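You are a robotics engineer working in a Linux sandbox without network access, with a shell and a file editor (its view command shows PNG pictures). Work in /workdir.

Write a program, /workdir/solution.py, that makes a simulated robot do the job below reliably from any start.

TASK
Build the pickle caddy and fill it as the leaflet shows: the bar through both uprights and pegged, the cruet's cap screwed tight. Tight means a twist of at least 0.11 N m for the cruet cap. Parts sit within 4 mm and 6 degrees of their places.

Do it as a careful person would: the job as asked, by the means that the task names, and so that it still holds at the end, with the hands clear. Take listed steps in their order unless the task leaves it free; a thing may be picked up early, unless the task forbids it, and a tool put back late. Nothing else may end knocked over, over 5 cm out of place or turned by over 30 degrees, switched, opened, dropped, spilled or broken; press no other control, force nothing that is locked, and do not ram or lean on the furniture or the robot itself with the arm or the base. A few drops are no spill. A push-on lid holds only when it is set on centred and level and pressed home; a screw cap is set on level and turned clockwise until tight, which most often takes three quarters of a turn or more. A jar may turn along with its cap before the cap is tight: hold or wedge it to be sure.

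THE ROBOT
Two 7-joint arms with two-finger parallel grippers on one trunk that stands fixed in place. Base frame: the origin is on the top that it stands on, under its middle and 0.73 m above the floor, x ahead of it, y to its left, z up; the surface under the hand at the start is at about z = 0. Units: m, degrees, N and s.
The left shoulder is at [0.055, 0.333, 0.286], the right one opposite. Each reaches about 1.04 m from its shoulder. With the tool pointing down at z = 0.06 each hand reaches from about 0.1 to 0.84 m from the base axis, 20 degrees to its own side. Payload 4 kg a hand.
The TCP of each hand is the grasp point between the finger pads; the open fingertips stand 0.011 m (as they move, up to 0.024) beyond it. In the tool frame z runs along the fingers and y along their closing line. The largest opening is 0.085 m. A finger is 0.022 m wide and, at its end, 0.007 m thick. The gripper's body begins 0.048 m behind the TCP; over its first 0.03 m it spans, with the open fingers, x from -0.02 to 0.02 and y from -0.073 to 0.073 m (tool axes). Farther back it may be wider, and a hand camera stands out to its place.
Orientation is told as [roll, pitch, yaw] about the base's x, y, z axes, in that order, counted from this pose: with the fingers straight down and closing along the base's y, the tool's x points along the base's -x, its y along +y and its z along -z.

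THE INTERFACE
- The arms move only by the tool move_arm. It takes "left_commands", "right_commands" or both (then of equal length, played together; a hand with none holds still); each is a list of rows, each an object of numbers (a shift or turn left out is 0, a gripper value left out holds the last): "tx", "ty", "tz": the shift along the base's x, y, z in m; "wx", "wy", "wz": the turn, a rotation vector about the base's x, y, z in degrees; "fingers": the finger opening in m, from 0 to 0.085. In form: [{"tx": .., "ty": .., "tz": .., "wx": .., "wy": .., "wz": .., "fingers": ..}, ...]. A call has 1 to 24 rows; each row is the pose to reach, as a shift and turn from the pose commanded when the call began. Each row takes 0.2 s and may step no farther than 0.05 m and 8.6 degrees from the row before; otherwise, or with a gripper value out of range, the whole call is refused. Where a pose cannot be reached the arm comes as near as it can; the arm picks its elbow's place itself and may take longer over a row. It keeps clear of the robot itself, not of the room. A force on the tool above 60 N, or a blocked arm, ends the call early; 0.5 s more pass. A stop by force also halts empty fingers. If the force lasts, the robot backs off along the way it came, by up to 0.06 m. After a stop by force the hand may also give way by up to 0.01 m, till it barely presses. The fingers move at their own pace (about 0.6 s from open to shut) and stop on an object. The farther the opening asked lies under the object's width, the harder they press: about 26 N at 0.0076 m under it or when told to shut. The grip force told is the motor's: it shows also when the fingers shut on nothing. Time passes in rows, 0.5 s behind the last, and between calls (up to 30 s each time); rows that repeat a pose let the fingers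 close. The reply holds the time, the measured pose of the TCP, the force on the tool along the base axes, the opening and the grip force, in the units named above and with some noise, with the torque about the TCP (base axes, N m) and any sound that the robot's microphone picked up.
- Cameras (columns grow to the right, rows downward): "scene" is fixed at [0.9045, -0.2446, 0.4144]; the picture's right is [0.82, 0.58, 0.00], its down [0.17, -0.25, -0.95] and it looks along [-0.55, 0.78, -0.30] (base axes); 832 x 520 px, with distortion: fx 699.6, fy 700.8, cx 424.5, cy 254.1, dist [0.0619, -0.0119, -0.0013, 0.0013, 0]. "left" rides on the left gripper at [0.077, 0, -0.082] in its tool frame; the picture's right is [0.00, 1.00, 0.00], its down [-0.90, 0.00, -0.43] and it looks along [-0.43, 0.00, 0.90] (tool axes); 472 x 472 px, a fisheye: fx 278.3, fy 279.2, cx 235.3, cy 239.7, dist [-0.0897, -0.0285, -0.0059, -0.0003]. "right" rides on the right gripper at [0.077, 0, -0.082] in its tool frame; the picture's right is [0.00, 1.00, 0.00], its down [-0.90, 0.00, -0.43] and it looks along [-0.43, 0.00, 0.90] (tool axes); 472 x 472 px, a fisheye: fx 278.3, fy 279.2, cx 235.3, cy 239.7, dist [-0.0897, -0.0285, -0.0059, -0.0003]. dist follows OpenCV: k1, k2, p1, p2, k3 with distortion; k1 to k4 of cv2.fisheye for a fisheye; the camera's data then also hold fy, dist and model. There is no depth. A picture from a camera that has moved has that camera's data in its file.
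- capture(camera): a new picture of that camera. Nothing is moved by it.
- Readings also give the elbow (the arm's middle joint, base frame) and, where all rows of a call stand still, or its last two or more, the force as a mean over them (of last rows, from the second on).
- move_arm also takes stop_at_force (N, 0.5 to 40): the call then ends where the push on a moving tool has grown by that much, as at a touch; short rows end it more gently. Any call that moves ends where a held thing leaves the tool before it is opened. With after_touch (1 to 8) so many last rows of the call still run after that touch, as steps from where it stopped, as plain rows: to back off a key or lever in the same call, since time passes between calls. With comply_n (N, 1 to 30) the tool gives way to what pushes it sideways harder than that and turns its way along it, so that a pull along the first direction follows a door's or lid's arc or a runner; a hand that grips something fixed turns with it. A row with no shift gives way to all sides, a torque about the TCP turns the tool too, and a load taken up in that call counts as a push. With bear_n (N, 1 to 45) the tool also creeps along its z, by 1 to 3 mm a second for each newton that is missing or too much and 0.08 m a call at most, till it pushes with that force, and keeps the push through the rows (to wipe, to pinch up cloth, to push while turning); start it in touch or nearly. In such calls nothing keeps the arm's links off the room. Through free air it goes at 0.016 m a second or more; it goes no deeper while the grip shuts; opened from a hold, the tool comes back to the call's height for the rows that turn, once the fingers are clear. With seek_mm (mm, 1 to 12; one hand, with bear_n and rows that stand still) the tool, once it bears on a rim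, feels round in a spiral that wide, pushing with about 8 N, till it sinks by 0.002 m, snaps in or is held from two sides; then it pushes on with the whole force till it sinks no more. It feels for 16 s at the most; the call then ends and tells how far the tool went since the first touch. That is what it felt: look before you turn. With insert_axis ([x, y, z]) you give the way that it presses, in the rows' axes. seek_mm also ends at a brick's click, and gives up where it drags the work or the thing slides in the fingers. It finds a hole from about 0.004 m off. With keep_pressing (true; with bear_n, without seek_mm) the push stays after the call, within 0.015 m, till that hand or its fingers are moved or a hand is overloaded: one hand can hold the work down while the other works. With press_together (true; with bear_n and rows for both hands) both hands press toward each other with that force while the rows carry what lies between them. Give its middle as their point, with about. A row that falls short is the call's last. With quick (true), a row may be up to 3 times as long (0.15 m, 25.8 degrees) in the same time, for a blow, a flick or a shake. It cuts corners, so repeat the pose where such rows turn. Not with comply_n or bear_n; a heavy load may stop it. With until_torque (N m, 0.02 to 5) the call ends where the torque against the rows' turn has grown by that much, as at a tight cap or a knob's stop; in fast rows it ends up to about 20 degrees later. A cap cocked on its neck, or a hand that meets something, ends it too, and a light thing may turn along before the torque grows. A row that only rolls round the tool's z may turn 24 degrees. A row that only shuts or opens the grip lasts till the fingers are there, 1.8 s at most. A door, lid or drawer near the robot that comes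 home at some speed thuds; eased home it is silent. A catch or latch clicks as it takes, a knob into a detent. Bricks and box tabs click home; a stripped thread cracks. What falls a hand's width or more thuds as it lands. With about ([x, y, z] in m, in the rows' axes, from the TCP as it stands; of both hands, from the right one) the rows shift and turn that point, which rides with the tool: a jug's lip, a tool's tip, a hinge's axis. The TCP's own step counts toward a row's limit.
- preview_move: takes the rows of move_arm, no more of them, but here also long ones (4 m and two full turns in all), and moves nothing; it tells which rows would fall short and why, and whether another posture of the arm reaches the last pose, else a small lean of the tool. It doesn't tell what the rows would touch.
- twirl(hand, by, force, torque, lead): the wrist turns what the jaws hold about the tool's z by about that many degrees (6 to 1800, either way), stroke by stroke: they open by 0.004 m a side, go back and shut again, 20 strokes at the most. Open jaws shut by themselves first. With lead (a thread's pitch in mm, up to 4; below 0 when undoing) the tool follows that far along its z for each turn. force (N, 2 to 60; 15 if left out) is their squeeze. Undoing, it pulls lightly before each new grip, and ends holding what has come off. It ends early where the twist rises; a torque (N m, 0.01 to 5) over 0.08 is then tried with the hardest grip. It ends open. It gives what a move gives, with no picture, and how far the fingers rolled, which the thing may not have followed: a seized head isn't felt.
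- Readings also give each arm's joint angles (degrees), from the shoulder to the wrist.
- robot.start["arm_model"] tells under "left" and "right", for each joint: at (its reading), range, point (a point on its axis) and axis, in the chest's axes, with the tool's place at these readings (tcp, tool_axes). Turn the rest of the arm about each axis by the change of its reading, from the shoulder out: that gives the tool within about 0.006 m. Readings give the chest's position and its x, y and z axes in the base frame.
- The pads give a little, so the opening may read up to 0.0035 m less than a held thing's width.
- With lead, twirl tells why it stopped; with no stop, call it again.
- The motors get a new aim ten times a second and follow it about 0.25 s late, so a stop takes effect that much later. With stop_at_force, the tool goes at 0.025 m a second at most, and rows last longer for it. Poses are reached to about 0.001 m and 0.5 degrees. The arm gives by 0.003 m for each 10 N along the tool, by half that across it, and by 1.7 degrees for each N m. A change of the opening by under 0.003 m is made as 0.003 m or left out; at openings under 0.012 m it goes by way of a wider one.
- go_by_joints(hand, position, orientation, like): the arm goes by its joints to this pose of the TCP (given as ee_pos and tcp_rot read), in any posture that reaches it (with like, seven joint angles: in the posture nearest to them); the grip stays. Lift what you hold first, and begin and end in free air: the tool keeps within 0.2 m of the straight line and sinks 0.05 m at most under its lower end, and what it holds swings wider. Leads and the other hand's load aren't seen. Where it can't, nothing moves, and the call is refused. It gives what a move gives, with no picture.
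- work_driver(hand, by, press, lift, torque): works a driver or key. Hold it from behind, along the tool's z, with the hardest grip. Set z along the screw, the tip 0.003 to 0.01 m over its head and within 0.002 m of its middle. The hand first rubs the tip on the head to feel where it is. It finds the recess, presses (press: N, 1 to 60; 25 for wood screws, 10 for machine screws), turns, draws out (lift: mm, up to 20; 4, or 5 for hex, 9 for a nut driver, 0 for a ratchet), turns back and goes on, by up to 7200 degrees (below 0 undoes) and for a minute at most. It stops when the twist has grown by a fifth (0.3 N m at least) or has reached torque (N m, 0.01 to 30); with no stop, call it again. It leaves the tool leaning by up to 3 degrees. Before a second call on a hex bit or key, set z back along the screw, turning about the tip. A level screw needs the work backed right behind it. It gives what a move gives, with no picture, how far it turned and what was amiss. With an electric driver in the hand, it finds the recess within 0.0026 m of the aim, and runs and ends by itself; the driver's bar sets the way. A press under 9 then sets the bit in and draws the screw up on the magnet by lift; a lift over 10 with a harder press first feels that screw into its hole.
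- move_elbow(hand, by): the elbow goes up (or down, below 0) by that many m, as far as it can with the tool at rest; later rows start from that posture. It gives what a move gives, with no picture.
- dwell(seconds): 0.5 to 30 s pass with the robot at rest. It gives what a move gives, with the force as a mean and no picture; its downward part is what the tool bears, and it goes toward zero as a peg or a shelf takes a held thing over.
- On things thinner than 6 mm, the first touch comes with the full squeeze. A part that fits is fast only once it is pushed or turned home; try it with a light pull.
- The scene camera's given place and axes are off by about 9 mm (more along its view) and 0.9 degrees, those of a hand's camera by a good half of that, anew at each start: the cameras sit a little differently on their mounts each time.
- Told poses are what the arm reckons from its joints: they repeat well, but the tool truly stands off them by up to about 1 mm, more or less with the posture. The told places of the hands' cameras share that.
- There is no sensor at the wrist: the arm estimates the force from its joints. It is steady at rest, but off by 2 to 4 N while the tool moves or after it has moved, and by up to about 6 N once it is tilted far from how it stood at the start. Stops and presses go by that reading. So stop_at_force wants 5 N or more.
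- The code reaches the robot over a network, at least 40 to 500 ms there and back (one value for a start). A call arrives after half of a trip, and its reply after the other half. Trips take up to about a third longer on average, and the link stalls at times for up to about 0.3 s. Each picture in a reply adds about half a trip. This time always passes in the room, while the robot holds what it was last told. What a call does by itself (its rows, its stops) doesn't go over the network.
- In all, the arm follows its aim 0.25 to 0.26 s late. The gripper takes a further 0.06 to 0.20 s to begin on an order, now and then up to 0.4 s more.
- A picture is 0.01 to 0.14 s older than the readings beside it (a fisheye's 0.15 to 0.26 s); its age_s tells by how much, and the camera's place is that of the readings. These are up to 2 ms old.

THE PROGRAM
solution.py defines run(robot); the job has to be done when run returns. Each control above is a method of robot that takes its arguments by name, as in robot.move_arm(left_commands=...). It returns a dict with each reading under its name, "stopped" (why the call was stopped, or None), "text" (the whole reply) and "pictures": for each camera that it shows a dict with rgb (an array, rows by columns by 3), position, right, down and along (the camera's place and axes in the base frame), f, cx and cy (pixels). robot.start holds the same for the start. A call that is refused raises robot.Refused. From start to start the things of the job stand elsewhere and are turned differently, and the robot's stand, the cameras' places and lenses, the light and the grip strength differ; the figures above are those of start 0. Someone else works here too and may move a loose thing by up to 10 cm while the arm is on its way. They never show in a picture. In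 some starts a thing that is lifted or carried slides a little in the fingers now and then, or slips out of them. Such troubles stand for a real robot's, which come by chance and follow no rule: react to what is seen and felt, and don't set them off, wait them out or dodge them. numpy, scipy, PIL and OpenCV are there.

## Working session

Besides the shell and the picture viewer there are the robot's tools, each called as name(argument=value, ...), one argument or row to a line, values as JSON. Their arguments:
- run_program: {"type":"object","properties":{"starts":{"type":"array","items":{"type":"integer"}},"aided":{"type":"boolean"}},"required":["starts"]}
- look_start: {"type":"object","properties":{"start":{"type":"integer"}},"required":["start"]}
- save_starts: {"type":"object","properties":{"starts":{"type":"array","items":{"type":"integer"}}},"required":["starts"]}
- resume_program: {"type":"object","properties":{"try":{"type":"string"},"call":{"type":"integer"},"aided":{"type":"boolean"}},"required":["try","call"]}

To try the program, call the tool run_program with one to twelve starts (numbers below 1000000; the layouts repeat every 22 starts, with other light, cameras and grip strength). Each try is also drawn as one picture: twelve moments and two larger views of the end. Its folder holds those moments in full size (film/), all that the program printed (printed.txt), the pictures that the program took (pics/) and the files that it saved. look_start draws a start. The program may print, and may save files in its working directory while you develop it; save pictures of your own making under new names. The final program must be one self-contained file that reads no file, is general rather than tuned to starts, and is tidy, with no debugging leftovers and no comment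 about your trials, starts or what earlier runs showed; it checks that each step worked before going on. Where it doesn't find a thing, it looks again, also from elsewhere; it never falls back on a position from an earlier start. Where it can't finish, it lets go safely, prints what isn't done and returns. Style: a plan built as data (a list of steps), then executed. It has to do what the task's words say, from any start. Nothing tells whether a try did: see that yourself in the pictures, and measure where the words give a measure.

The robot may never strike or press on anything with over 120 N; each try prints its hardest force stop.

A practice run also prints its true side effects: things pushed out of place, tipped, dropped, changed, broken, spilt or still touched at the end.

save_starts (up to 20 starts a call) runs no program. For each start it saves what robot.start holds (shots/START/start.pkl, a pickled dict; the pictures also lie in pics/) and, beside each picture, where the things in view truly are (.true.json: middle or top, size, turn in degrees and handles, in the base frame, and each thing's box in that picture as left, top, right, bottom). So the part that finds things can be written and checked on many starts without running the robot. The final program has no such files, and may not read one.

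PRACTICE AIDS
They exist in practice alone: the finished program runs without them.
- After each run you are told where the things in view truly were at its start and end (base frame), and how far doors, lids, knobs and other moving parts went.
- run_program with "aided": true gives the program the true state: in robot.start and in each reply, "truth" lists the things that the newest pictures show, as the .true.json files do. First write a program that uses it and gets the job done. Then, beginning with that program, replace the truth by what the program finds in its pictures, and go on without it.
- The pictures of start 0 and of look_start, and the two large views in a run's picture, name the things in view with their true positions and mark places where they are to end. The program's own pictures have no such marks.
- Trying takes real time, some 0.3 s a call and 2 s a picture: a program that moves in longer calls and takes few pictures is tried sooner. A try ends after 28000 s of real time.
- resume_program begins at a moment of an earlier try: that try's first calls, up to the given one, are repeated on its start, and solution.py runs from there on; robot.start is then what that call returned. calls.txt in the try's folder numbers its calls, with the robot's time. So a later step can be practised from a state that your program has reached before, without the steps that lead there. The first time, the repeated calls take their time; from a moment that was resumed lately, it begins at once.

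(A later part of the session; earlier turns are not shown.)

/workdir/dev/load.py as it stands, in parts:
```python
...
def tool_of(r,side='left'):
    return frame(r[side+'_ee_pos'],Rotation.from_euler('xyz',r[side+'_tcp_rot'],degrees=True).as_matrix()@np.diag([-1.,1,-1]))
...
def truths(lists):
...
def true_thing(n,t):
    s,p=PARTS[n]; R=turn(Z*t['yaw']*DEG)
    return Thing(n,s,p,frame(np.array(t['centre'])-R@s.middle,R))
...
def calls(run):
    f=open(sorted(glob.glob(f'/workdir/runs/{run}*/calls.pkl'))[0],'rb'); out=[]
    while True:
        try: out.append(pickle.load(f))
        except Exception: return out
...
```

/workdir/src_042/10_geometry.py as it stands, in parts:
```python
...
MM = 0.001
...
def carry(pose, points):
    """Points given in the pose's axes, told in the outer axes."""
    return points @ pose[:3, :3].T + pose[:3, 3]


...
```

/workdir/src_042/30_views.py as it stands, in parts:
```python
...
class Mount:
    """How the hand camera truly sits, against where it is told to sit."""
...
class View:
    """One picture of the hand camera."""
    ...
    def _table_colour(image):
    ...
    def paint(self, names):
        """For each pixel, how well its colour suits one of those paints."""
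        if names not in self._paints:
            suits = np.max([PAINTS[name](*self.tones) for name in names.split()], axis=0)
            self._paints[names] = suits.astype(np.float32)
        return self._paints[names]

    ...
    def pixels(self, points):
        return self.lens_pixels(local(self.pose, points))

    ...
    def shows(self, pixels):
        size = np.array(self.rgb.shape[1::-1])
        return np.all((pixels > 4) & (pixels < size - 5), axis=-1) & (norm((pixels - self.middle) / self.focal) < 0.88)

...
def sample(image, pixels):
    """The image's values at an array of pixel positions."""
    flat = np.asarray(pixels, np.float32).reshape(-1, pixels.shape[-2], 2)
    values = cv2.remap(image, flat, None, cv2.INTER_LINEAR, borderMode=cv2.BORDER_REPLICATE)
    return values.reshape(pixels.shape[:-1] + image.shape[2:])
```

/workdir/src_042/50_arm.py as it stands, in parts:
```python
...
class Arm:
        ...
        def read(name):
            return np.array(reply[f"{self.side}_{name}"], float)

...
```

View /workdir/dev/o63.png

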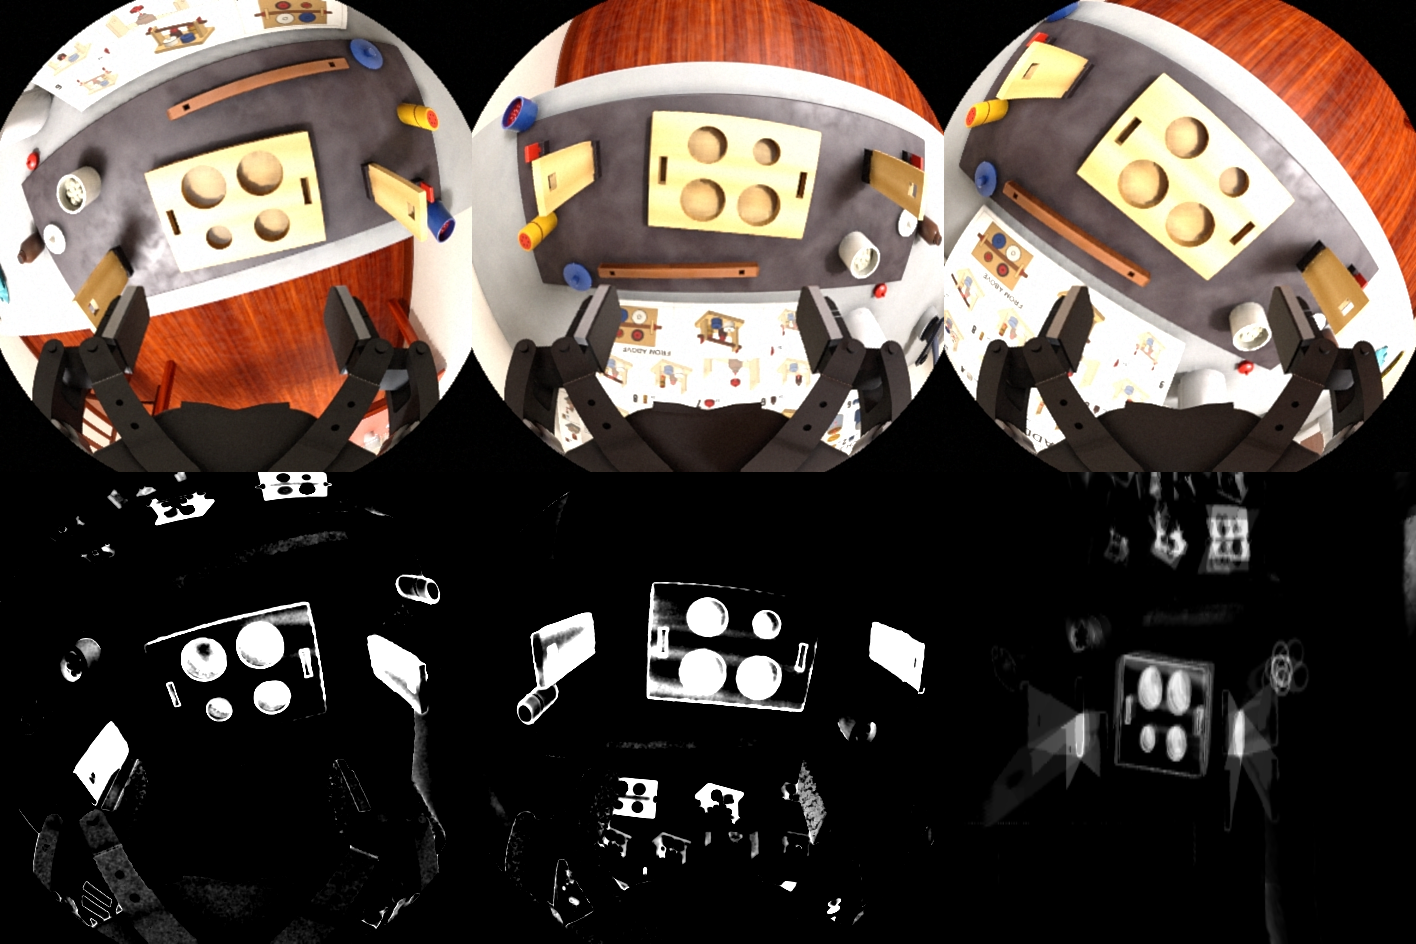

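```bash
cd /workdir; export OMP_NUM_THREADS=1 OPENBLAS_NUM_THREADS=1; cat > dev/t64.py <<'E'
exec(open('/workdir/dev/load.py').read())
def first_views(run,n=11):
    f=open(f'/workdir/runs/{run}/calls.pkl','rb'); V=[]; last=None; m=Mount()
    while len(V)<n:
        try: nme,kw,r=pickle.load(f)
        except Exception: break
        if isinstance(r,str): continue
        if 'left_ee_pos' in r: last=r
        if nme=='capture' and kw['camera']=='left':
            v=View(r['pictures']['left'],tool_of(last),last['left_opening'],m); v.truth=r.get('truth'); V.append(v)
    return V,m
if __name__=='__main__' and len(sys.argv)>1:
  for run in sys.argv[1:]:
    V,m=first_views(run)
    T=truths([v.truth for v in V])
    if 'base' not in T: continue
    b=true_thing('base',T['base'])
    pts=carry(b.pose,np.array([(x,y,24) for x in(-96,-74,0,74,96) for y in(-66,-40,0,40,66) if (x,y)not in[(-96,0),(96,0)]])*MM)
    out=[]
    for v in (V[1],V[5],V[9]):
        px=v.pixels(pts); sm=cv2.GaussianBlur(v.rgb.astype(np.float32),(0,0),0.7)
        out.append('rgb%s tc%s h%.0f s%.2f w%.2f'%(np.median(sample(sm,px),0).astype(int),View._table_colour(sm).astype(int),np.median(sample(v.tones[0],px)),np.median(sample(v.tones[1],px)),sample(v.paint('wood'),px).mean()))
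    print(run,' | '.join(out))
E
python3 dev/t64.py $(ls runs | grep -E "^(046|043|038|031|030)_")
```

```text
Traceback (most recent call last):
  File "/workdir/dev/t64.py", line 14, in <module>
    V,m=first_views(run)
        ~~~~~~~~~~~^^^^^
  File "/workdir/dev/t64.py", line 3, in first_views
    f=open(f'/workdir/runs/{run}/calls.pkl','rb'); V=[]; last=None; m=Mount()
FileNotFoundError: [Errno 2] No such file or directory: '/workdir/runs/030_start40/calls.pkl'
```

```bash
cd /workdir; export OMP_NUM_THREADS=1 OPENBLAS_NUM_THREADS=1; ls runs/*/calls.pkl | cut -d/ -f2 | tr '\n' ' '; echo; ls runs/042_start120 runs/030_start40; ls runs/042_start120/pics | head -30; ls runs/*/pics -d | wc -l; df -h /workdir | tail -1; python3 dev/t64.py $(ls runs/0{31,38,43,46}*/calls.pkl | cut -d/ -f2)
```

```text
008_start8 009_start8 010_start8 011_start8 012_start8 013_start8 014_start8 015_start8 016_start8 018_start20 019_start20 020_start20 021_start20 022_start20 025_start3 028_start43 029_start3 032_start40 032_start41 032_start43 032_start47 032_start62 032_start65 032_start66 032_start69 034_start86 035_start86 036_start86 037_start86 039_start56 039_start62 039_start66 039_start67 039_start70 039_start71 039_start74 041_start109 041_start87 041_start90 041_start91 041_start93 041_start95 041_start98 043_start121 043_start132 043_start133 043_start134 043_start135 043_start136 043_start137 043_start138 043_start139 043_start140 043_start141 045_start138 046_start121 046_start139 046_start142 046_start143 046_start147 046_start149 046_start153 046_start157 046_start159 046_start161 
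runs/030_start40:
calls.txt
film.png
log.txt
printed.txt
solution.py
states.pkl

runs/042_start120:
calls.txt
film
film.png
pics
printed.txt
solution.py
000_left.json
000_left.png
000_right.json
000_right.png
000_scene.json
000_scene.png
006_left.json
006_left.png
010_left.json
010_left.png
013_left.json
013_left.png
017_left.json
017_left.png
021_left.json
021_left.png
024_left.json
024_left.png
028_left.json
028_left.png
032_left.json
032_left.png
036_left.json
036_left.png
040_left.json
040_left.png
044_left.json
044_left.png
048_left.json
048_left.png
36
/dev/vda        252G  6.0G   76G   8% /
043_start121 rgb[245 220 164] tc[211 199 183] h48 s0.23 w0.74 | rgb[246 216 149] tc[197 185 169] h48 s0.29 w0.99 | rgb[240 213 147] tc[217 205 190] h47 s0.30 w0.89
043_start132 rgb[187 165 115] tc[163 169 166] h40 s0.38 w1.00 | rgb[183 161 108] tc[156 162 161] h39 s0.41 w0.94 | rgb[185 166 112] tc[164 168 165] h40 s0.37 w0.86
043_start133 rgb[254 226 168] tc[220 203 189] h51 s0.23 w0.76 | rgb[254 225 159] tc[221 203 188] h52 s0.26 w0.98 | rgb[241 211 154] tc[219 201 187] h49 s0.26 w0.90
043_start134 rgb[252 243 205] tc[226 213 196] h70 s0.08 w0.18 | rgb[241 231 186] tc[227 216 198] h62 s0.13 w0.40 | rgb[230 220 179] tc[227 216 198] h62 s0.11 w0.30
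043_start135 rgb[228 209 161] tc[194 189 182] h46 s0.24 w0.88 | rgb[200 181 129] tc[164 160 154] h45 s0.31 w0.98 | rgb[236 216 156] tc[207 202 195] h46 s0.30 w0.97
043_start136 rgb[208 190 141] tc[202 195 176] h47 s0.23 w0.85 | rgb[238 217 151] tc[195 189 168] h46 s0.26 w0.83 | rgb[228 207 141] tc[182 178 161] h45 s0.33 w0.94
043_start137 rgb[224 201 141] tc[192 185 174] h47 s0.30 w1.00 | rgb[239 211 142] tc[193 185 173] h47 s0.33 w1.00 | rgb[210 185 123] tc[175 168 157] h48 s0.34 w0.96
043_start138 rgb[244 226 174] tc[215 210 203] h48 s0.25 w0.93 | rgb[216 200 144] tc[180 176 170] h49 s0.29 w0.99 | rgb[227 211 151] tc[206 201 194] h49 s0.28 w0.88
043_start139 rgb[249 242 210] tc[226 223 210] h54 s0.08 w0.22 | rgb[254 246 197] tc[221 218 204] h53 s0.16 w0.55 | rgb[254 248 202] tc[233 229 216] h58 s0.14 w0.51
043_start140 rgb[225 207 158] tc[205 196 182] h48 s0.21 w0.65 | rgb[218 198 144] tc[189 181 167] h49 s0.25 w0.75 | rgb[232 210 149] tc[214 205 190] h49 s0.27 w0.78
043_start141 rgb[223 202 140] tc[203 197 183] h46 s0.30 w1.00 | rgb[230 206 136] tc[192 186 171] h46 s0.32 w1.00 | rgb[207 186 128] tc[182 176 163] h46 s0.31 w0.98
046_start121 rgb[245 220 165] tc[211 200 184] h48 s0.23 w0.74 | rgb[246 216 150] tc[196 184 168] h48 s0.29 w0.99 | rgb[240 213 147] tc[217 205 190] h47 s0.30 w0.89
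046_start139 rgb[250 242 209] tc[226 222 210] h52 s0.07 w0.23 | rgb[253 245 198] tc[221 217 203] h54 s0.15 w0.55 | rgb[254 248 201] tc[233 228 216] h58 s0.15 w0.51
046_start142 rgb[200 189 148] tc[176 178 171] h43 s0.24 w0.91 | rgb[202 187 130] tc[164 166 160] h44 s0.35 w1.00 | rgb[198 183 131] tc[180 182 175] h44 s0.33 w0.97
046_start143 rgb[224 201 140] tc[193 185 170] h45 s0.29 w0.94 | rgb[210 181 118] tc[169 162 148] h44 s0.36 w1.00 | rgb[224 196 126] tc[199 191 176] h45 s0.36 w1.00
046_start147 rgb[227 202 144] tc[198 188 172] h47 s0.26 w0.90 | rgb[250 221 149] tc[198 188 171] h46 s0.31 w1.00 | rgb[246 218 148] tc[213 202 186] h47 s0.31 w0.95
046_start149 rgb[230 213 163] tc[195 189 181] h47 s0.24 w0.90 | rgb[228 204 140] tc[177 172 164] h45 s0.34 w1.00 | rgb[219 192 130] tc[190 186 179] h44 s0.36 w1.00
046_start153 rgb[223 201 169] tc[196 184 176] h47 s0.14 w0.58 | rgb[216 189 140] tc[171 160 153] h47 s0.27 w0.94 | rgb[211 184 131] tc[187 175 169] h47 s0.30 w0.93
046_start157 rgb[230 208 162] tc[198 187 176] h45 s0.21 w0.81 | rgb[233 200 134] tc[188 179 168] h45 s0.35 w0.98 | rgb[232 202 138] tc[202 192 181] h45 s0.33 w0.96
046_start159 rgb[234 212 145] tc[202 191 172] h50 s0.28 w0.95 | rgb[240 215 141] tc[207 196 176] h49 s0.31 w0.96 | rgb[241 215 143] tc[209 197 176] h50 s0.29 w0.86
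046_start161 rgb[254 254 230] tc[201 188 186] h80 s0.08 w0.04 | rgb[254 253 201] tc[206 196 190] h75 s0.18 w0.11 | rgb[254 254 218] tc[191 176 174] h80 s0.13 w0.00ls: cannot access 'runs/031*/calls.pkl': No such file or directory
ls: cannot access 'runs/038*/calls.pkl': No such file or directory
```

save_starts(
  starts=[200,201,202,203,204,205,206,207,208,209,210,211,212,213,214,215,216,217,218,219],
)

```text
shots/200: start.pkl, pics/000_scene.true.json, pics/000_right.true.json, pics/000_left.true.json
shots/201: start.pkl, pics/000_scene.true.json, pics/000_right.true.json, pics/000_left.true.json
shots/202: start.pkl, pics/000_scene.true.json, pics/000_right.true.json, pics/000_left.true.json
shots/203: start.pkl, pics/000_scene.true.json, pics/000_right.true.json, pics/000_left.true.json
shots/204: start.pkl, pics/000_scene.true.json, pics/000_right.true.json, pics/000_left.true.json
shots/205: start.pkl, pics/000_scene.true.json, pics/000_right.true.json, pics/000_left.true.json
shots/206: start.pkl, pics/000_scene.true.json, pics/000_right.true.json, pics/000_left.true.json
shots/207: start.pkl, pics/000_scene.true.json, pics/000_right.true.json, pics/000_left.true.json
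shots/208: start.pkl, pics/000_scene.true.json, pics/000_right.true.json, pics/000_left.true.json
shots/209: start.pkl, pics/000_scene.true.json, pics/000_right.true.json, pics/000_left.true.json
shots/210: start.pkl, pics/000_scene.true.json, pics/000_right.true.json, pics/000_left.true.json
shots/211: start.pkl, pics/000_scene.true.json, pics/000_right.true.json, pics/000_left.true.json
shots/212: start.pkl, pics/000_scene.true.json, pics/000_right.true.json, pics/000_left.true.json
shots/213: start.pkl, pics/000_scene.true.json, pics/000_right.true.json, pics/000_left.true.json
shots/214: start.pkl, pics/000_scene.true.json, pics/000_right.true.json, pics/000_left.true.json
shots/215: start.pkl, pics/000_scene.true.json, pics/000_right.true.json, pics/000_left.true.json
shots/216: start.pkl, pics/000_scene.true.json, pics/000_right.true.json, pics/000_left.true.json
shots/217: start.pkl, pics/000_scene.true.json, pics/000_right.true.json, pics/000_left.true.json
shots/218: start.pkl, pics/000_scene.true.json, pics/000_right.true.json, pics/000_left.true.json
shots/219: start.pkl, pics/000_scene.true.json, pics/000_right.true.json, pics/000_left.true.json
```

```bash
cd /workdir; ls shots | tr '\n' ' '; ls shots/200 shots/200/pics; cat runs/042_start120/pics/006_left.json
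```

```text
0 1 10 11 12 13 14 15 16 17 18 19 2 20 200 201 202 203 204 205 206 207 208 209 21 210 211 212 213 214 215 216 217 218 219 3 4 5 6 7 8 9 shots/200:
pics
start.pkl

shots/200/pics:
000_left.json
000_left.png
000_left.true.json
000_right.json
000_right.png
000_right.true.json
000_scene.json
000_scene.png
000_scene.true.json
{"position": [0.2237, 0.8631, 0.361], "right": [0.1704, 0.9854, -0.0043], "down": [0.8897, -0.152, 0.4306], "along": [0.4236, -0.0772, -0.9026], "f": 278.3, "cx": 235.3, "cy": 239.7, "fy": 279.2, "dist": [-0.0897, -0.0285, -0.0059, -0.0003], "model": "fisheye", "age_s": 0.194}
```

save_starts(
  starts=[220,221,222,223,224,225,226,227,228,229,230,231,232,233,234,235,236,237,238,239],
)

```text
shots/220: start.pkl, pics/000_scene.true.json, pics/000_right.true.json, pics/000_left.true.json
shots/221: start.pkl, pics/000_scene.true.json, pics/000_right.true.json, pics/000_left.true.json
shots/222: start.pkl, pics/000_scene.true.json, pics/000_right.true.json, pics/000_left.true.json
shots/223: start.pkl, pics/000_scene.true.json, pics/000_right.true.json, pics/000_left.true.json
shots/224: start.pkl, pics/000_scene.true.json, pics/000_right.true.json, pics/000_left.true.json
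shots/225: start.pkl, pics/000_scene.true.json, pics/000_right.true.json, pics/000_left.true.json
shots/226: start.pkl, pics/000_scene.true.json, pics/000_right.true.json, pics/000_left.true.json
shots/227: start.pkl, pics/000_scene.true.json, pics/000_right.true.json, pics/000_left.true.json
shots/228: start.pkl, pics/000_scene.true.json, pics/000_right.true.json, pics/000_left.true.json
shots/229: start.pkl, pics/000_scene.true.json, pics/000_right.true.json, pics/000_left.true.json
shots/230: start.pkl, pics/000_scene.true.json, pics/000_right.true.json, pics/000_left.true.json
shots/231: start.pkl, pics/000_scene.true.json, pics/000_right.true.json, pics/000_left.true.json
shots/232: start.pkl, pics/000_scene.true.json, pics/000_right.true.json, pics/000_left.true.json
shots/233: start.pkl, pics/000_scene.true.json, pics/000_right.true.json, pics/000_left.true.json
shots/234: start.pkl, pics/000_scene.true.json, pics/000_right.true.json, pics/000_left.true.json
shots/235: start.pkl, pics/000_scene.true.json, pics/000_right.true.json, pics/000_left.true.json
shots/236: start.pkl, pics/000_scene.true.json, pics/000_right.true.json, pics/000_left.true.json
shots/237: start.pkl, pics/000_scene.true.json, pics/000_right.true.json, pics/000_left.true.json
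shots/238: start.pkl, pics/000_scene.true.json, pics/000_right.true.json, pics/000_left.true.json
shots/239: start.pkl, pics/000_scene.true.json, pics/000_right.true.json, pics/000_left.true.json
```

save_starts(
  starts=[240,241,242,243,244,245,246,247,248,249,250,251,252,253,254,255,256,257,258,259],
)

```text
shots/240: start.pkl, pics/000_scene.true.json, pics/000_right.true.json, pics/000_left.true.json
shots/241: start.pkl, pics/000_scene.true.json, pics/000_right.true.json, pics/000_left.true.json
shots/242: start.pkl, pics/000_scene.true.json, pics/000_right.true.json, pics/000_left.true.json
shots/243: start.pkl, pics/000_scene.true.json, pics/000_right.true.json, pics/000_left.true.json
shots/244: start.pkl, pics/000_scene.true.json, pics/000_right.true.json, pics/000_left.true.json
shots/245: start.pkl, pics/000_scene.true.json, pics/000_right.true.json, pics/000_left.true.json
shots/246: start.pkl, pics/000_scene.true.json, pics/000_right.true.json, pics/000_left.true.json
shots/247: start.pkl, pics/000_scene.true.json, pics/000_right.true.json, pics/000_left.true.json
shots/248: start.pkl, pics/000_scene.true.json, pics/000_right.true.json, pics/000_left.true.json
shots/249: start.pkl, pics/000_scene.true.json, pics/000_right.true.json, pics/000_left.true.json
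shots/250: start.pkl, pics/000_scene.true.json, pics/000_right.true.json, pics/000_left.true.json
shots/251: start.pkl, pics/000_scene.true.json, pics/000_right.true.json, pics/000_left.true.json
shots/252: start.pkl, pics/000_scene.true.json, pics/000_right.true.json, pics/000_left.true.json
shots/253: start.pkl, pics/000_scene.true.json, pics/000_right.true.json, pics/000_left.true.json
shots/254: start.pkl, pics/000_scene.true.json, pics/000_right.true.json, pics/000_left.true.json
shots/255: start.pkl, pics/000_scene.true.json, pics/000_right.true.json, pics/000_left.true.json
shots/256: start.pkl, pics/000_scene.true.json, pics/000_right.true.json, pics/000_left.true.json
shots/257: start.pkl, pics/000_scene.true.json, pics/000_right.true.json, pics/000_left.true.json
shots/258: start.pkl, pics/000_scene.true.json, pics/000_right.true.json, pics/000_left.true.json
shots/259: start.pkl, pics/000_scene.true.json, pics/000_right.true.json, pics/000_left.true.json
```

save_starts(
  starts=[260,261,262,263,264,265,266,267,268,269,270,271,272,273,274,275,276,277,278,279],
)

```text
shots/260: start.pkl, pics/000_scene.true.json, pics/000_right.true.json, pics/000_left.true.json
shots/261: start.pkl, pics/000_scene.true.json, pics/000_right.true.json, pics/000_left.true.json
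shots/262: start.pkl, pics/000_scene.true.json, pics/000_right.true.json, pics/000_left.true.json
shots/263: start.pkl, pics/000_scene.true.json, pics/000_right.true.json, pics/000_left.true.json
shots/264: start.pkl, pics/000_scene.true.json, pics/000_right.true.json, pics/000_left.true.json
shots/265: start.pkl, pics/000_scene.true.json, pics/000_right.true.json, pics/000_left.true.json
shots/266: start.pkl, pics/000_scene.true.json, pics/000_right.true.json, pics/000_left.true.json
shots/267: start.pkl, pics/000_scene.true.json, pics/000_right.true.json, pics/000_left.true.json
shots/268: start.pkl, pics/000_scene.true.json, pics/000_right.true.json, pics/000_left.true.json
shots/269: start.pkl, pics/000_scene.true.json, pics/000_right.true.json, pics/000_left.true.json
shots/270: start.pkl, pics/000_scene.true.json, pics/000_right.true.json, pics/000_left.true.json
shots/271: start.pkl, pics/000_scene.true.json, pics/000_right.true.json, pics/000_left.true.json
shots/272: start.pkl, pics/000_scene.true.json, pics/000_right.true.json, pics/000_left.true.json
shots/273: start.pkl, pics/000_scene.true.json, pics/000_right.true.json, pics/000_left.true.json
shots/274: start.pkl, pics/000_scene.true.json, pics/000_right.true.json, pics/000_left.true.json
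shots/275: start.pkl, pics/000_scene.true.json, pics/000_right.true.json, pics/000_left.true.json
shots/276: start.pkl, pics/000_scene.true.json, pics/000_right.true.json, pics/000_left.true.json
shots/277: start.pkl, pics/000_scene.true.json, pics/000_right.true.json, pics/000_left.true.json
shots/278: start.pkl, pics/000_scene.true.json, pics/000_right.true.json, pics/000_left.true.json
shots/279: start.pkl, pics/000_scene.true.json, pics/000_right.true.json, pics/000_left.true.json
```

save_starts(
  starts=[280,281,282,283,284,285,286,287,288,289,290,291,292,293,294,295,296,297,298,299],
)

```text
shots/280: start.pkl, pics/000_scene.true.json, pics/000_right.true.json, pics/000_left.true.json
shots/281: start.pkl, pics/000_scene.true.json, pics/000_right.true.json, pics/000_left.true.json
shots/282: start.pkl, pics/000_scene.true.json, pics/000_right.true.json, pics/000_left.true.json
shots/283: start.pkl, pics/000_scene.true.json, pics/000_right.true.json, pics/000_left.true.json
shots/284: start.pkl, pics/000_scene.true.json, pics/000_right.true.json, pics/000_left.true.json
shots/285: start.pkl, pics/000_scene.true.json, pics/000_right.true.json, pics/000_left.true.json
shots/286: start.pkl, pics/000_scene.true.json, pics/000_right.true.json, pics/000_left.true.json
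shots/287: start.pkl, pics/000_scene.true.json, pics/000_right.true.json, pics/000_left.true.json
shots/288: start.pkl, pics/000_scene.true.json, pics/000_right.true.json, pics/000_left.true.json
shots/289: start.pkl, pics/000_scene.true.json, pics/000_right.true.json, pics/000_left.true.json
shots/290: start.pkl, pics/000_scene.true.json, pics/000_right.true.json, pics/000_left.true.json
shots/291: start.pkl, pics/000_scene.true.json, pics/000_right.true.json, pics/000_left.true.json
shots/292: start.pkl, pics/000_scene.true.json, pics/000_right.true.json, pics/000_left.true.json
shots/293: start.pkl, pics/000_scene.true.json, pics/000_right.true.json, pics/000_left.true.json
shots/294: start.pkl, pics/000_scene.true.json, pics/000_right.true.json, pics/000_left.true.json
shots/295: start.pkl, pics/000_scene.true.json, pics/000_right.true.json, pics/000_left.true.json
shots/296: start.pkl, pics/000_scene.true.json, pics/000_right.true.json, pics/000_left.true.json
shots/297: start.pkl, pics/000_scene.true.json, pics/000_right.true.json, pics/000_left.true.json
shots/298: start.pkl, pics/000_scene.true.json, pics/000_right.true.json, pics/000_left.true.json
shots/299: start.pkl, pics/000_scene.true.json, pics/000_right.true.json, pics/000_left.true.json
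```

save_starts(
  starts=[300,301,302,303,304,305,306,307,308,309,310,311,312,313,314,315,316,161,139,134],
)

```text
shots/300: start.pkl, pics/000_scene.true.json, pics/000_right.true.json, pics/000_left.true.json
shots/301: start.pkl, pics/000_scene.true.json, pics/000_right.true.json, pics/000_left.true.json
shots/302: start.pkl, pics/000_scene.true.json, pics/000_right.true.json, pics/000_left.true.json
shots/303: start.pkl, pics/000_scene.true.json, pics/000_right.true.json, pics/000_left.true.json
shots/304: start.pkl, pics/000_scene.true.json, pics/000_right.true.json, pics/000_left.true.json
shots/305: start.pkl, pics/000_scene.true.json, pics/000_right.true.json, pics/000_left.true.json
shots/306: start.pkl, pics/000_scene.true.json, pics/000_right.true.json, pics/000_left.true.json
shots/307: start.pkl, pics/000_scene.true.json, pics/000_right.true.json, pics/000_left.true.json
shots/308: start.pkl, pics/000_scene.true.json, pics/000_right.true.json, pics/000_left.true.json
shots/309: start.pkl, pics/000_scene.true.json, pics/000_right.true.json, pics/000_left.true.json
shots/310: start.pkl, pics/000_scene.true.json, pics/000_right.true.json, pics/000_left.true.json
shots/311: start.pkl, pics/000_scene.true.json, pics/000_right.true.json, pics/000_left.true.json
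shots/312: start.pkl, pics/000_scene.true.json, pics/000_right.true.json, pics/000_left.true.json
shots/313: start.pkl, pics/000_scene.true.json, pics/000_right.true.json, pics/000_left.true.json
shots/314: start.pkl, pics/000_scene.true.json, pics/000_right.true.json, pics/000_left.true.json
shots/315: start.pkl, pics/000_scene.true.json, pics/000_right.true.json, pics/000_left.true.json
shots/316: start.pkl, pics/000_scene.true.json, pics/000_right.true.json, pics/000_left.true.json
shots/161: start.pkl, pics/000_scene.true.json, pics/000_right.true.json, pics/000_left.true.json
shots/139: start.pkl, pics/000_scene.true.json, pics/000_right.true.json, pics/000_left.true.json
shots/134: start.pkl, pics/000_scene.true.json, pics/000_right.true.json, pics/000_left.true.json
```

```bash
cd /workdir; export OMP_NUM_THREADS=1 OPENBLAS_NUM_THREADS=1; cat > dev/t65.py <<'E'
exec(open('/workdir/dev/load.py').read())
rows=[]
for s in sorted(map(int,os.listdir('/workdir/shots'))):
    d=pickle.load(open(f'/workdir/shots/{s}/start.pkl','rb'))
    v=View(d['pictures']['left'],tool_of(d),d['left_opening'],Mount())
    tj=json.load(open(f'/workdir/shots/{s}/pics/000_scene.true.json'))
    L=tj if isinstance(tj,list) else tj.get('things') or list(tj.values())[0]
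    t=[x for x in L if x['name']=='caddy base']
    sm=cv2.GaussianBlur(v.rgb.astype(np.float32),(0,0),0.7); tc=View._table_colour(sm)
    g=v.rgb.astype(np.float32).mean(2); hp=g-cv2.medianBlur(g,3); m=(g>60)&(g<230)
    noise=np.mean(np.abs(hp[m]).clip(0,6))
    a=cv2.GaussianBlur(g,(0,0),0.5); b=cv2.GaussianBlur(g,(0,0),2.0)
    gr=lambda i:np.hypot(cv2.Sobel(i,-1,1,0),cv2.Sobel(i,-1,0,1))
    ga,gb=gr(a),gr(b); sharp=np.percentile(ga,99.5)/np.percentile(gb,99.5)
    rgb=(0,0,0);w=h=sa=-1
    if t:
        t=t[0]; t['centre']=t.get('centre') or t.get('middle'); t['yaw']=t.get('yaw',t.get('turn'))
        bs=true_thing('base',t)
        pts=carry(bs.pose,np.array([(x,y,24) for x in(-72,0,72) for y in(-62,0,62)])*MM); px=v.pixels(pts)
        ok=v.shows(px)&(sample(v.past_hand,px)>0.5)
        if ok.sum()>=2:
            px=px[ok]; rgb=np.median(sample(sm,px),0).astype(int); w=sample(v.paint('wood'),px).mean(); h=np.median(sample(v.tones[0],px)); sa=np.median(sample(v.tones[1],px))
    rows.append((s,tuple(map(int,tc)),tuple(map(int,rgb)),round(float(h)),round(float(sa),2),round(float(w),2),round(float(noise),2),round(float(sharp),2),round(float((v.rgb.min(2)>250).mean()),3),round(float(tc[0]/tc[2]),2),round(float(tc[1]*2/(tc[0]+tc[2])),3),int(np.median(g[g>8]))))
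pickle.dump(rows,open('/workdir/dev/light.pkl','wb'))
def top(name,key,n=5,rs=rows):
    print(name); [print('  ',r) for r in sorted(rs,key=key)[:n]]
seen=[r for r in rows if r[5]>=0]; print(len(rows),len(seen))
top('low wood',lambda r:r[5],12,seen); top('bright',lambda r:-sum(r[2]),6,seen); top('dark',lambda r:sum(r[2]),4,seen); top('low hue',lambda r:r[3],3,seen)
top('noisy',lambda r:-r[6],3); top('blurry',lambda r:r[7],3); top('warm',lambda r:-r[9],3); top('cool',lambda r:r[9],3); top('green',lambda r:-r[10],2); top('magenta',lambda r:r[10],2)
print([r for r in rows if r[0] in(161,139,134)])
E
python3 dev/t65.py
```

```text
142 142
low wood
   (161, (192, 185, 179), (253, 253, 232), 75, 0.06, 0.0, 1.11, 2.03, 0.101, 1.08, 0.998, 148)
   (223, (227, 217, 204), (249, 242, 222), 110, 0.03, 0.0, 1.02, 1.89, 0.0, 1.12, 1.005, 150)
   (291, (194, 184, 171), (254, 249, 206), 79, 0.11, 0.0, 0.91, 2.03, 0.085, 1.13, 1.006, 156)
   (287, (221, 210, 193), (253, 239, 203), 56, 0.06, 0.02, 1.18, 2.14, 0.0, 1.15, 1.013, 138)
   (139, (196, 194, 178), (254, 251, 228), 63, 0.02, 0.03, 0.99, 2.04, 0.007, 1.1, 1.034, 151)
   (278, (212, 204, 190), (223, 213, 191), 51, 0.04, 0.07, 1.12, 2.36, 0.0, 1.11, 1.017, 139)
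   (307, (212, 197, 184), (235, 217, 189), 61, 0.08, 0.08, 1.45, 2.04, 0.0, 1.15, 0.993, 127)
   (309, (192, 180, 167), (237, 220, 192), 56, 0.06, 0.09, 0.98, 1.79, 0.0, 1.15, 1.001, 115)
   (314, (203, 190, 176), (254, 253, 176), 76, 0.25, 0.2, 1.48, 2.14, 0.033, 1.15, 1.001, 103)
   (15, (208, 214, 209), (238, 239, 211), 49, 0.12, 0.21, 0.86, 2.0, 0.0, 1.0, 1.026, 152)
   (246, (216, 213, 206), (233, 226, 200), 51, 0.1, 0.22, 1.22, 2.32, 0.0, 1.05, 1.01, 138)
   (241, (211, 206, 196), (239, 227, 196), 47, 0.12, 0.23, 0.83, 1.77, 0.0, 1.07, 1.01, 142)
bright
   (161, (192, 185, 179), (253, 253, 232), 75, 0.06, 0.0, 1.11, 2.03, 0.101, 1.08, 0.998, 148)
   (139, (196, 194, 178), (254, 251, 228), 63, 0.02, 0.03, 0.99, 2.04, 0.007, 1.1, 1.034, 151)
   (223, (227, 217, 204), (249, 242, 222), 110, 0.03, 0.0, 1.02, 1.89, 0.0, 1.12, 1.005, 150)
   (291, (194, 184, 171), (254, 249, 206), 79, 0.11, 0.0, 0.91, 2.03, 0.085, 1.13, 1.006, 156)
   (14, (213, 203, 198), (254, 250, 202), 72, 0.17, 0.24, 1.38, 2.28, 0.121, 1.08, 0.986, 164)
   (297, (208, 204, 191), (254, 243, 202), 50, 0.13, 0.45, 0.81, 1.97, 0.0, 1.09, 1.023, 139)
dark
   (233, (197, 192, 182), (156, 113, 100), 14, 0.32, 0.33, 0.88, 2.31, 0.0, 1.09, 1.012, 120)
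   (268, (184, 179, 162), (193, 170, 118), 43, 0.3, 1.0, 0.73, 2.0, 0.0, 1.14, 1.034, 93)
   (284, (180, 180, 170), (202, 181, 116), 44, 0.38, 1.0, 0.89, 2.08, 0.0, 1.06, 1.027, 84)
   (18, (185, 179, 161), (202, 179, 121), 43, 0.31, 0.92, 1.07, 2.04, 0.0, 1.15, 1.038, 88)
low hue
   (233, (197, 192, 182), (156, 113, 100), 14, 0.32, 0.33, 0.88, 2.31, 0.0, 1.09, 1.012, 120)
   (215, (207, 210, 200), (246, 228, 174), 39, 0.27, 1.0, 1.09, 1.86, 0.0, 1.03, 1.031, 135)
   (245, (198, 203, 202), (240, 235, 210), 39, 0.14, 0.46, 1.38, 2.12, 0.0, 0.98, 1.017, 120)
noisy
   (234, (223, 213, 198), (242, 218, 155), 47, 0.29, 1.0, 1.75, 2.6, 0.001, 1.12, 1.014, 133)
   (248, (195, 194, 178), (226, 207, 157), 42, 0.24, 1.0, 1.67, 2.3, 0.0, 1.09, 1.041, 106)
   (267, (202, 196, 178), (242, 220, 168), 43, 0.21, 0.94, 1.66, 2.36, 0.001, 1.14, 1.031, 105)
blurry
   (230, (197, 191, 189), (226, 200, 147), 43, 0.33, 1.0, 0.8, 1.64, 0.0, 1.04, 0.991, 99)
   (316, (205, 201, 192), (224, 211, 177), 46, 0.16, 0.63, 0.65, 1.64, 0.0, 1.07, 1.012, 128)
   (259, (203, 197, 194), (236, 216, 161), 47, 0.28, 1.0, 0.68, 1.68, 0.0, 1.05, 0.995, 92)
warm
   (203, (242, 222, 200), (238, 196, 122), 44, 0.38, 1.0, 0.86, 2.14, 0.0, 1.21, 1.002, 125)
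   (210, (232, 217, 192), (247, 224, 164), 50, 0.2, 0.84, 0.95, 2.07, 0.0, 1.21, 1.024, 138)
   (250, (212, 202, 177), (229, 205, 140), 47, 0.26, 1.0, 0.94, 2.09, 0.0, 1.2, 1.036, 111)
cool
   (275, (183, 186, 191), (212, 195, 144), 44, 0.34, 1.0, 0.95, 2.04, 0.0, 0.96, 0.996, 80)
   (313, (193, 200, 199), (206, 199, 152), 45, 0.29, 0.98, 1.06, 2.28, 0.0, 0.97, 1.017, 133)
   (200, (199, 202, 202), (254, 245, 192), 47, 0.26, 0.84, 1.11, 2.27, 0.111, 0.98, 1.011, 149)
green
   (214, (189, 200, 191), (204, 197, 146), 43, 0.29, 0.7, 1.23, 1.94, 0.0, 0.99, 1.057, 114)
   (248, (195, 194, 178), (226, 207, 157), 42, 0.24, 1.0, 1.67, 2.3, 0.0, 1.09, 1.041, 106)
magenta
   (271, (214, 197, 190), (222, 201, 168), 53, 0.15, 0.53, 0.86, 2.25, 0.0, 1.13, 0.975, 126)
   (14, (213, 203, 198), (254, 250, 202), 72, 0.17, 0.24, 1.38, 2.28, 0.121, 1.08, 0.986, 164)
[(134, (230, 219, 204), (230, 216, 168), 56, 0.19, 0.8, 1.24, 1.94, 0.002, 1.12, 1.011, 91), (139, (196, 194, 178), (254, 251, 228), 63, 0.02, 0.03, 0.99, 2.04, 0.007, 1.1, 1.034, 151), (161, (192, 185, 179), (253, 253, 232), 75, 0.06, 0.0, 1.11, 2.03, 0.101, 1.08, 0.998, 148)]
```

```bash
cd /workdir; python3 -c "
import cv2,numpy as np
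ims=[cv2.imread(f'shots/{s}/pics/000_left.png')[:330] for s in (223,291,287,278,314,307)]
cv2.imwrite('dev/o.png',np.vstack([np.hstack(ims[:3]),np.hstack(ims[3:])]))"
```

```text
(no output)
```

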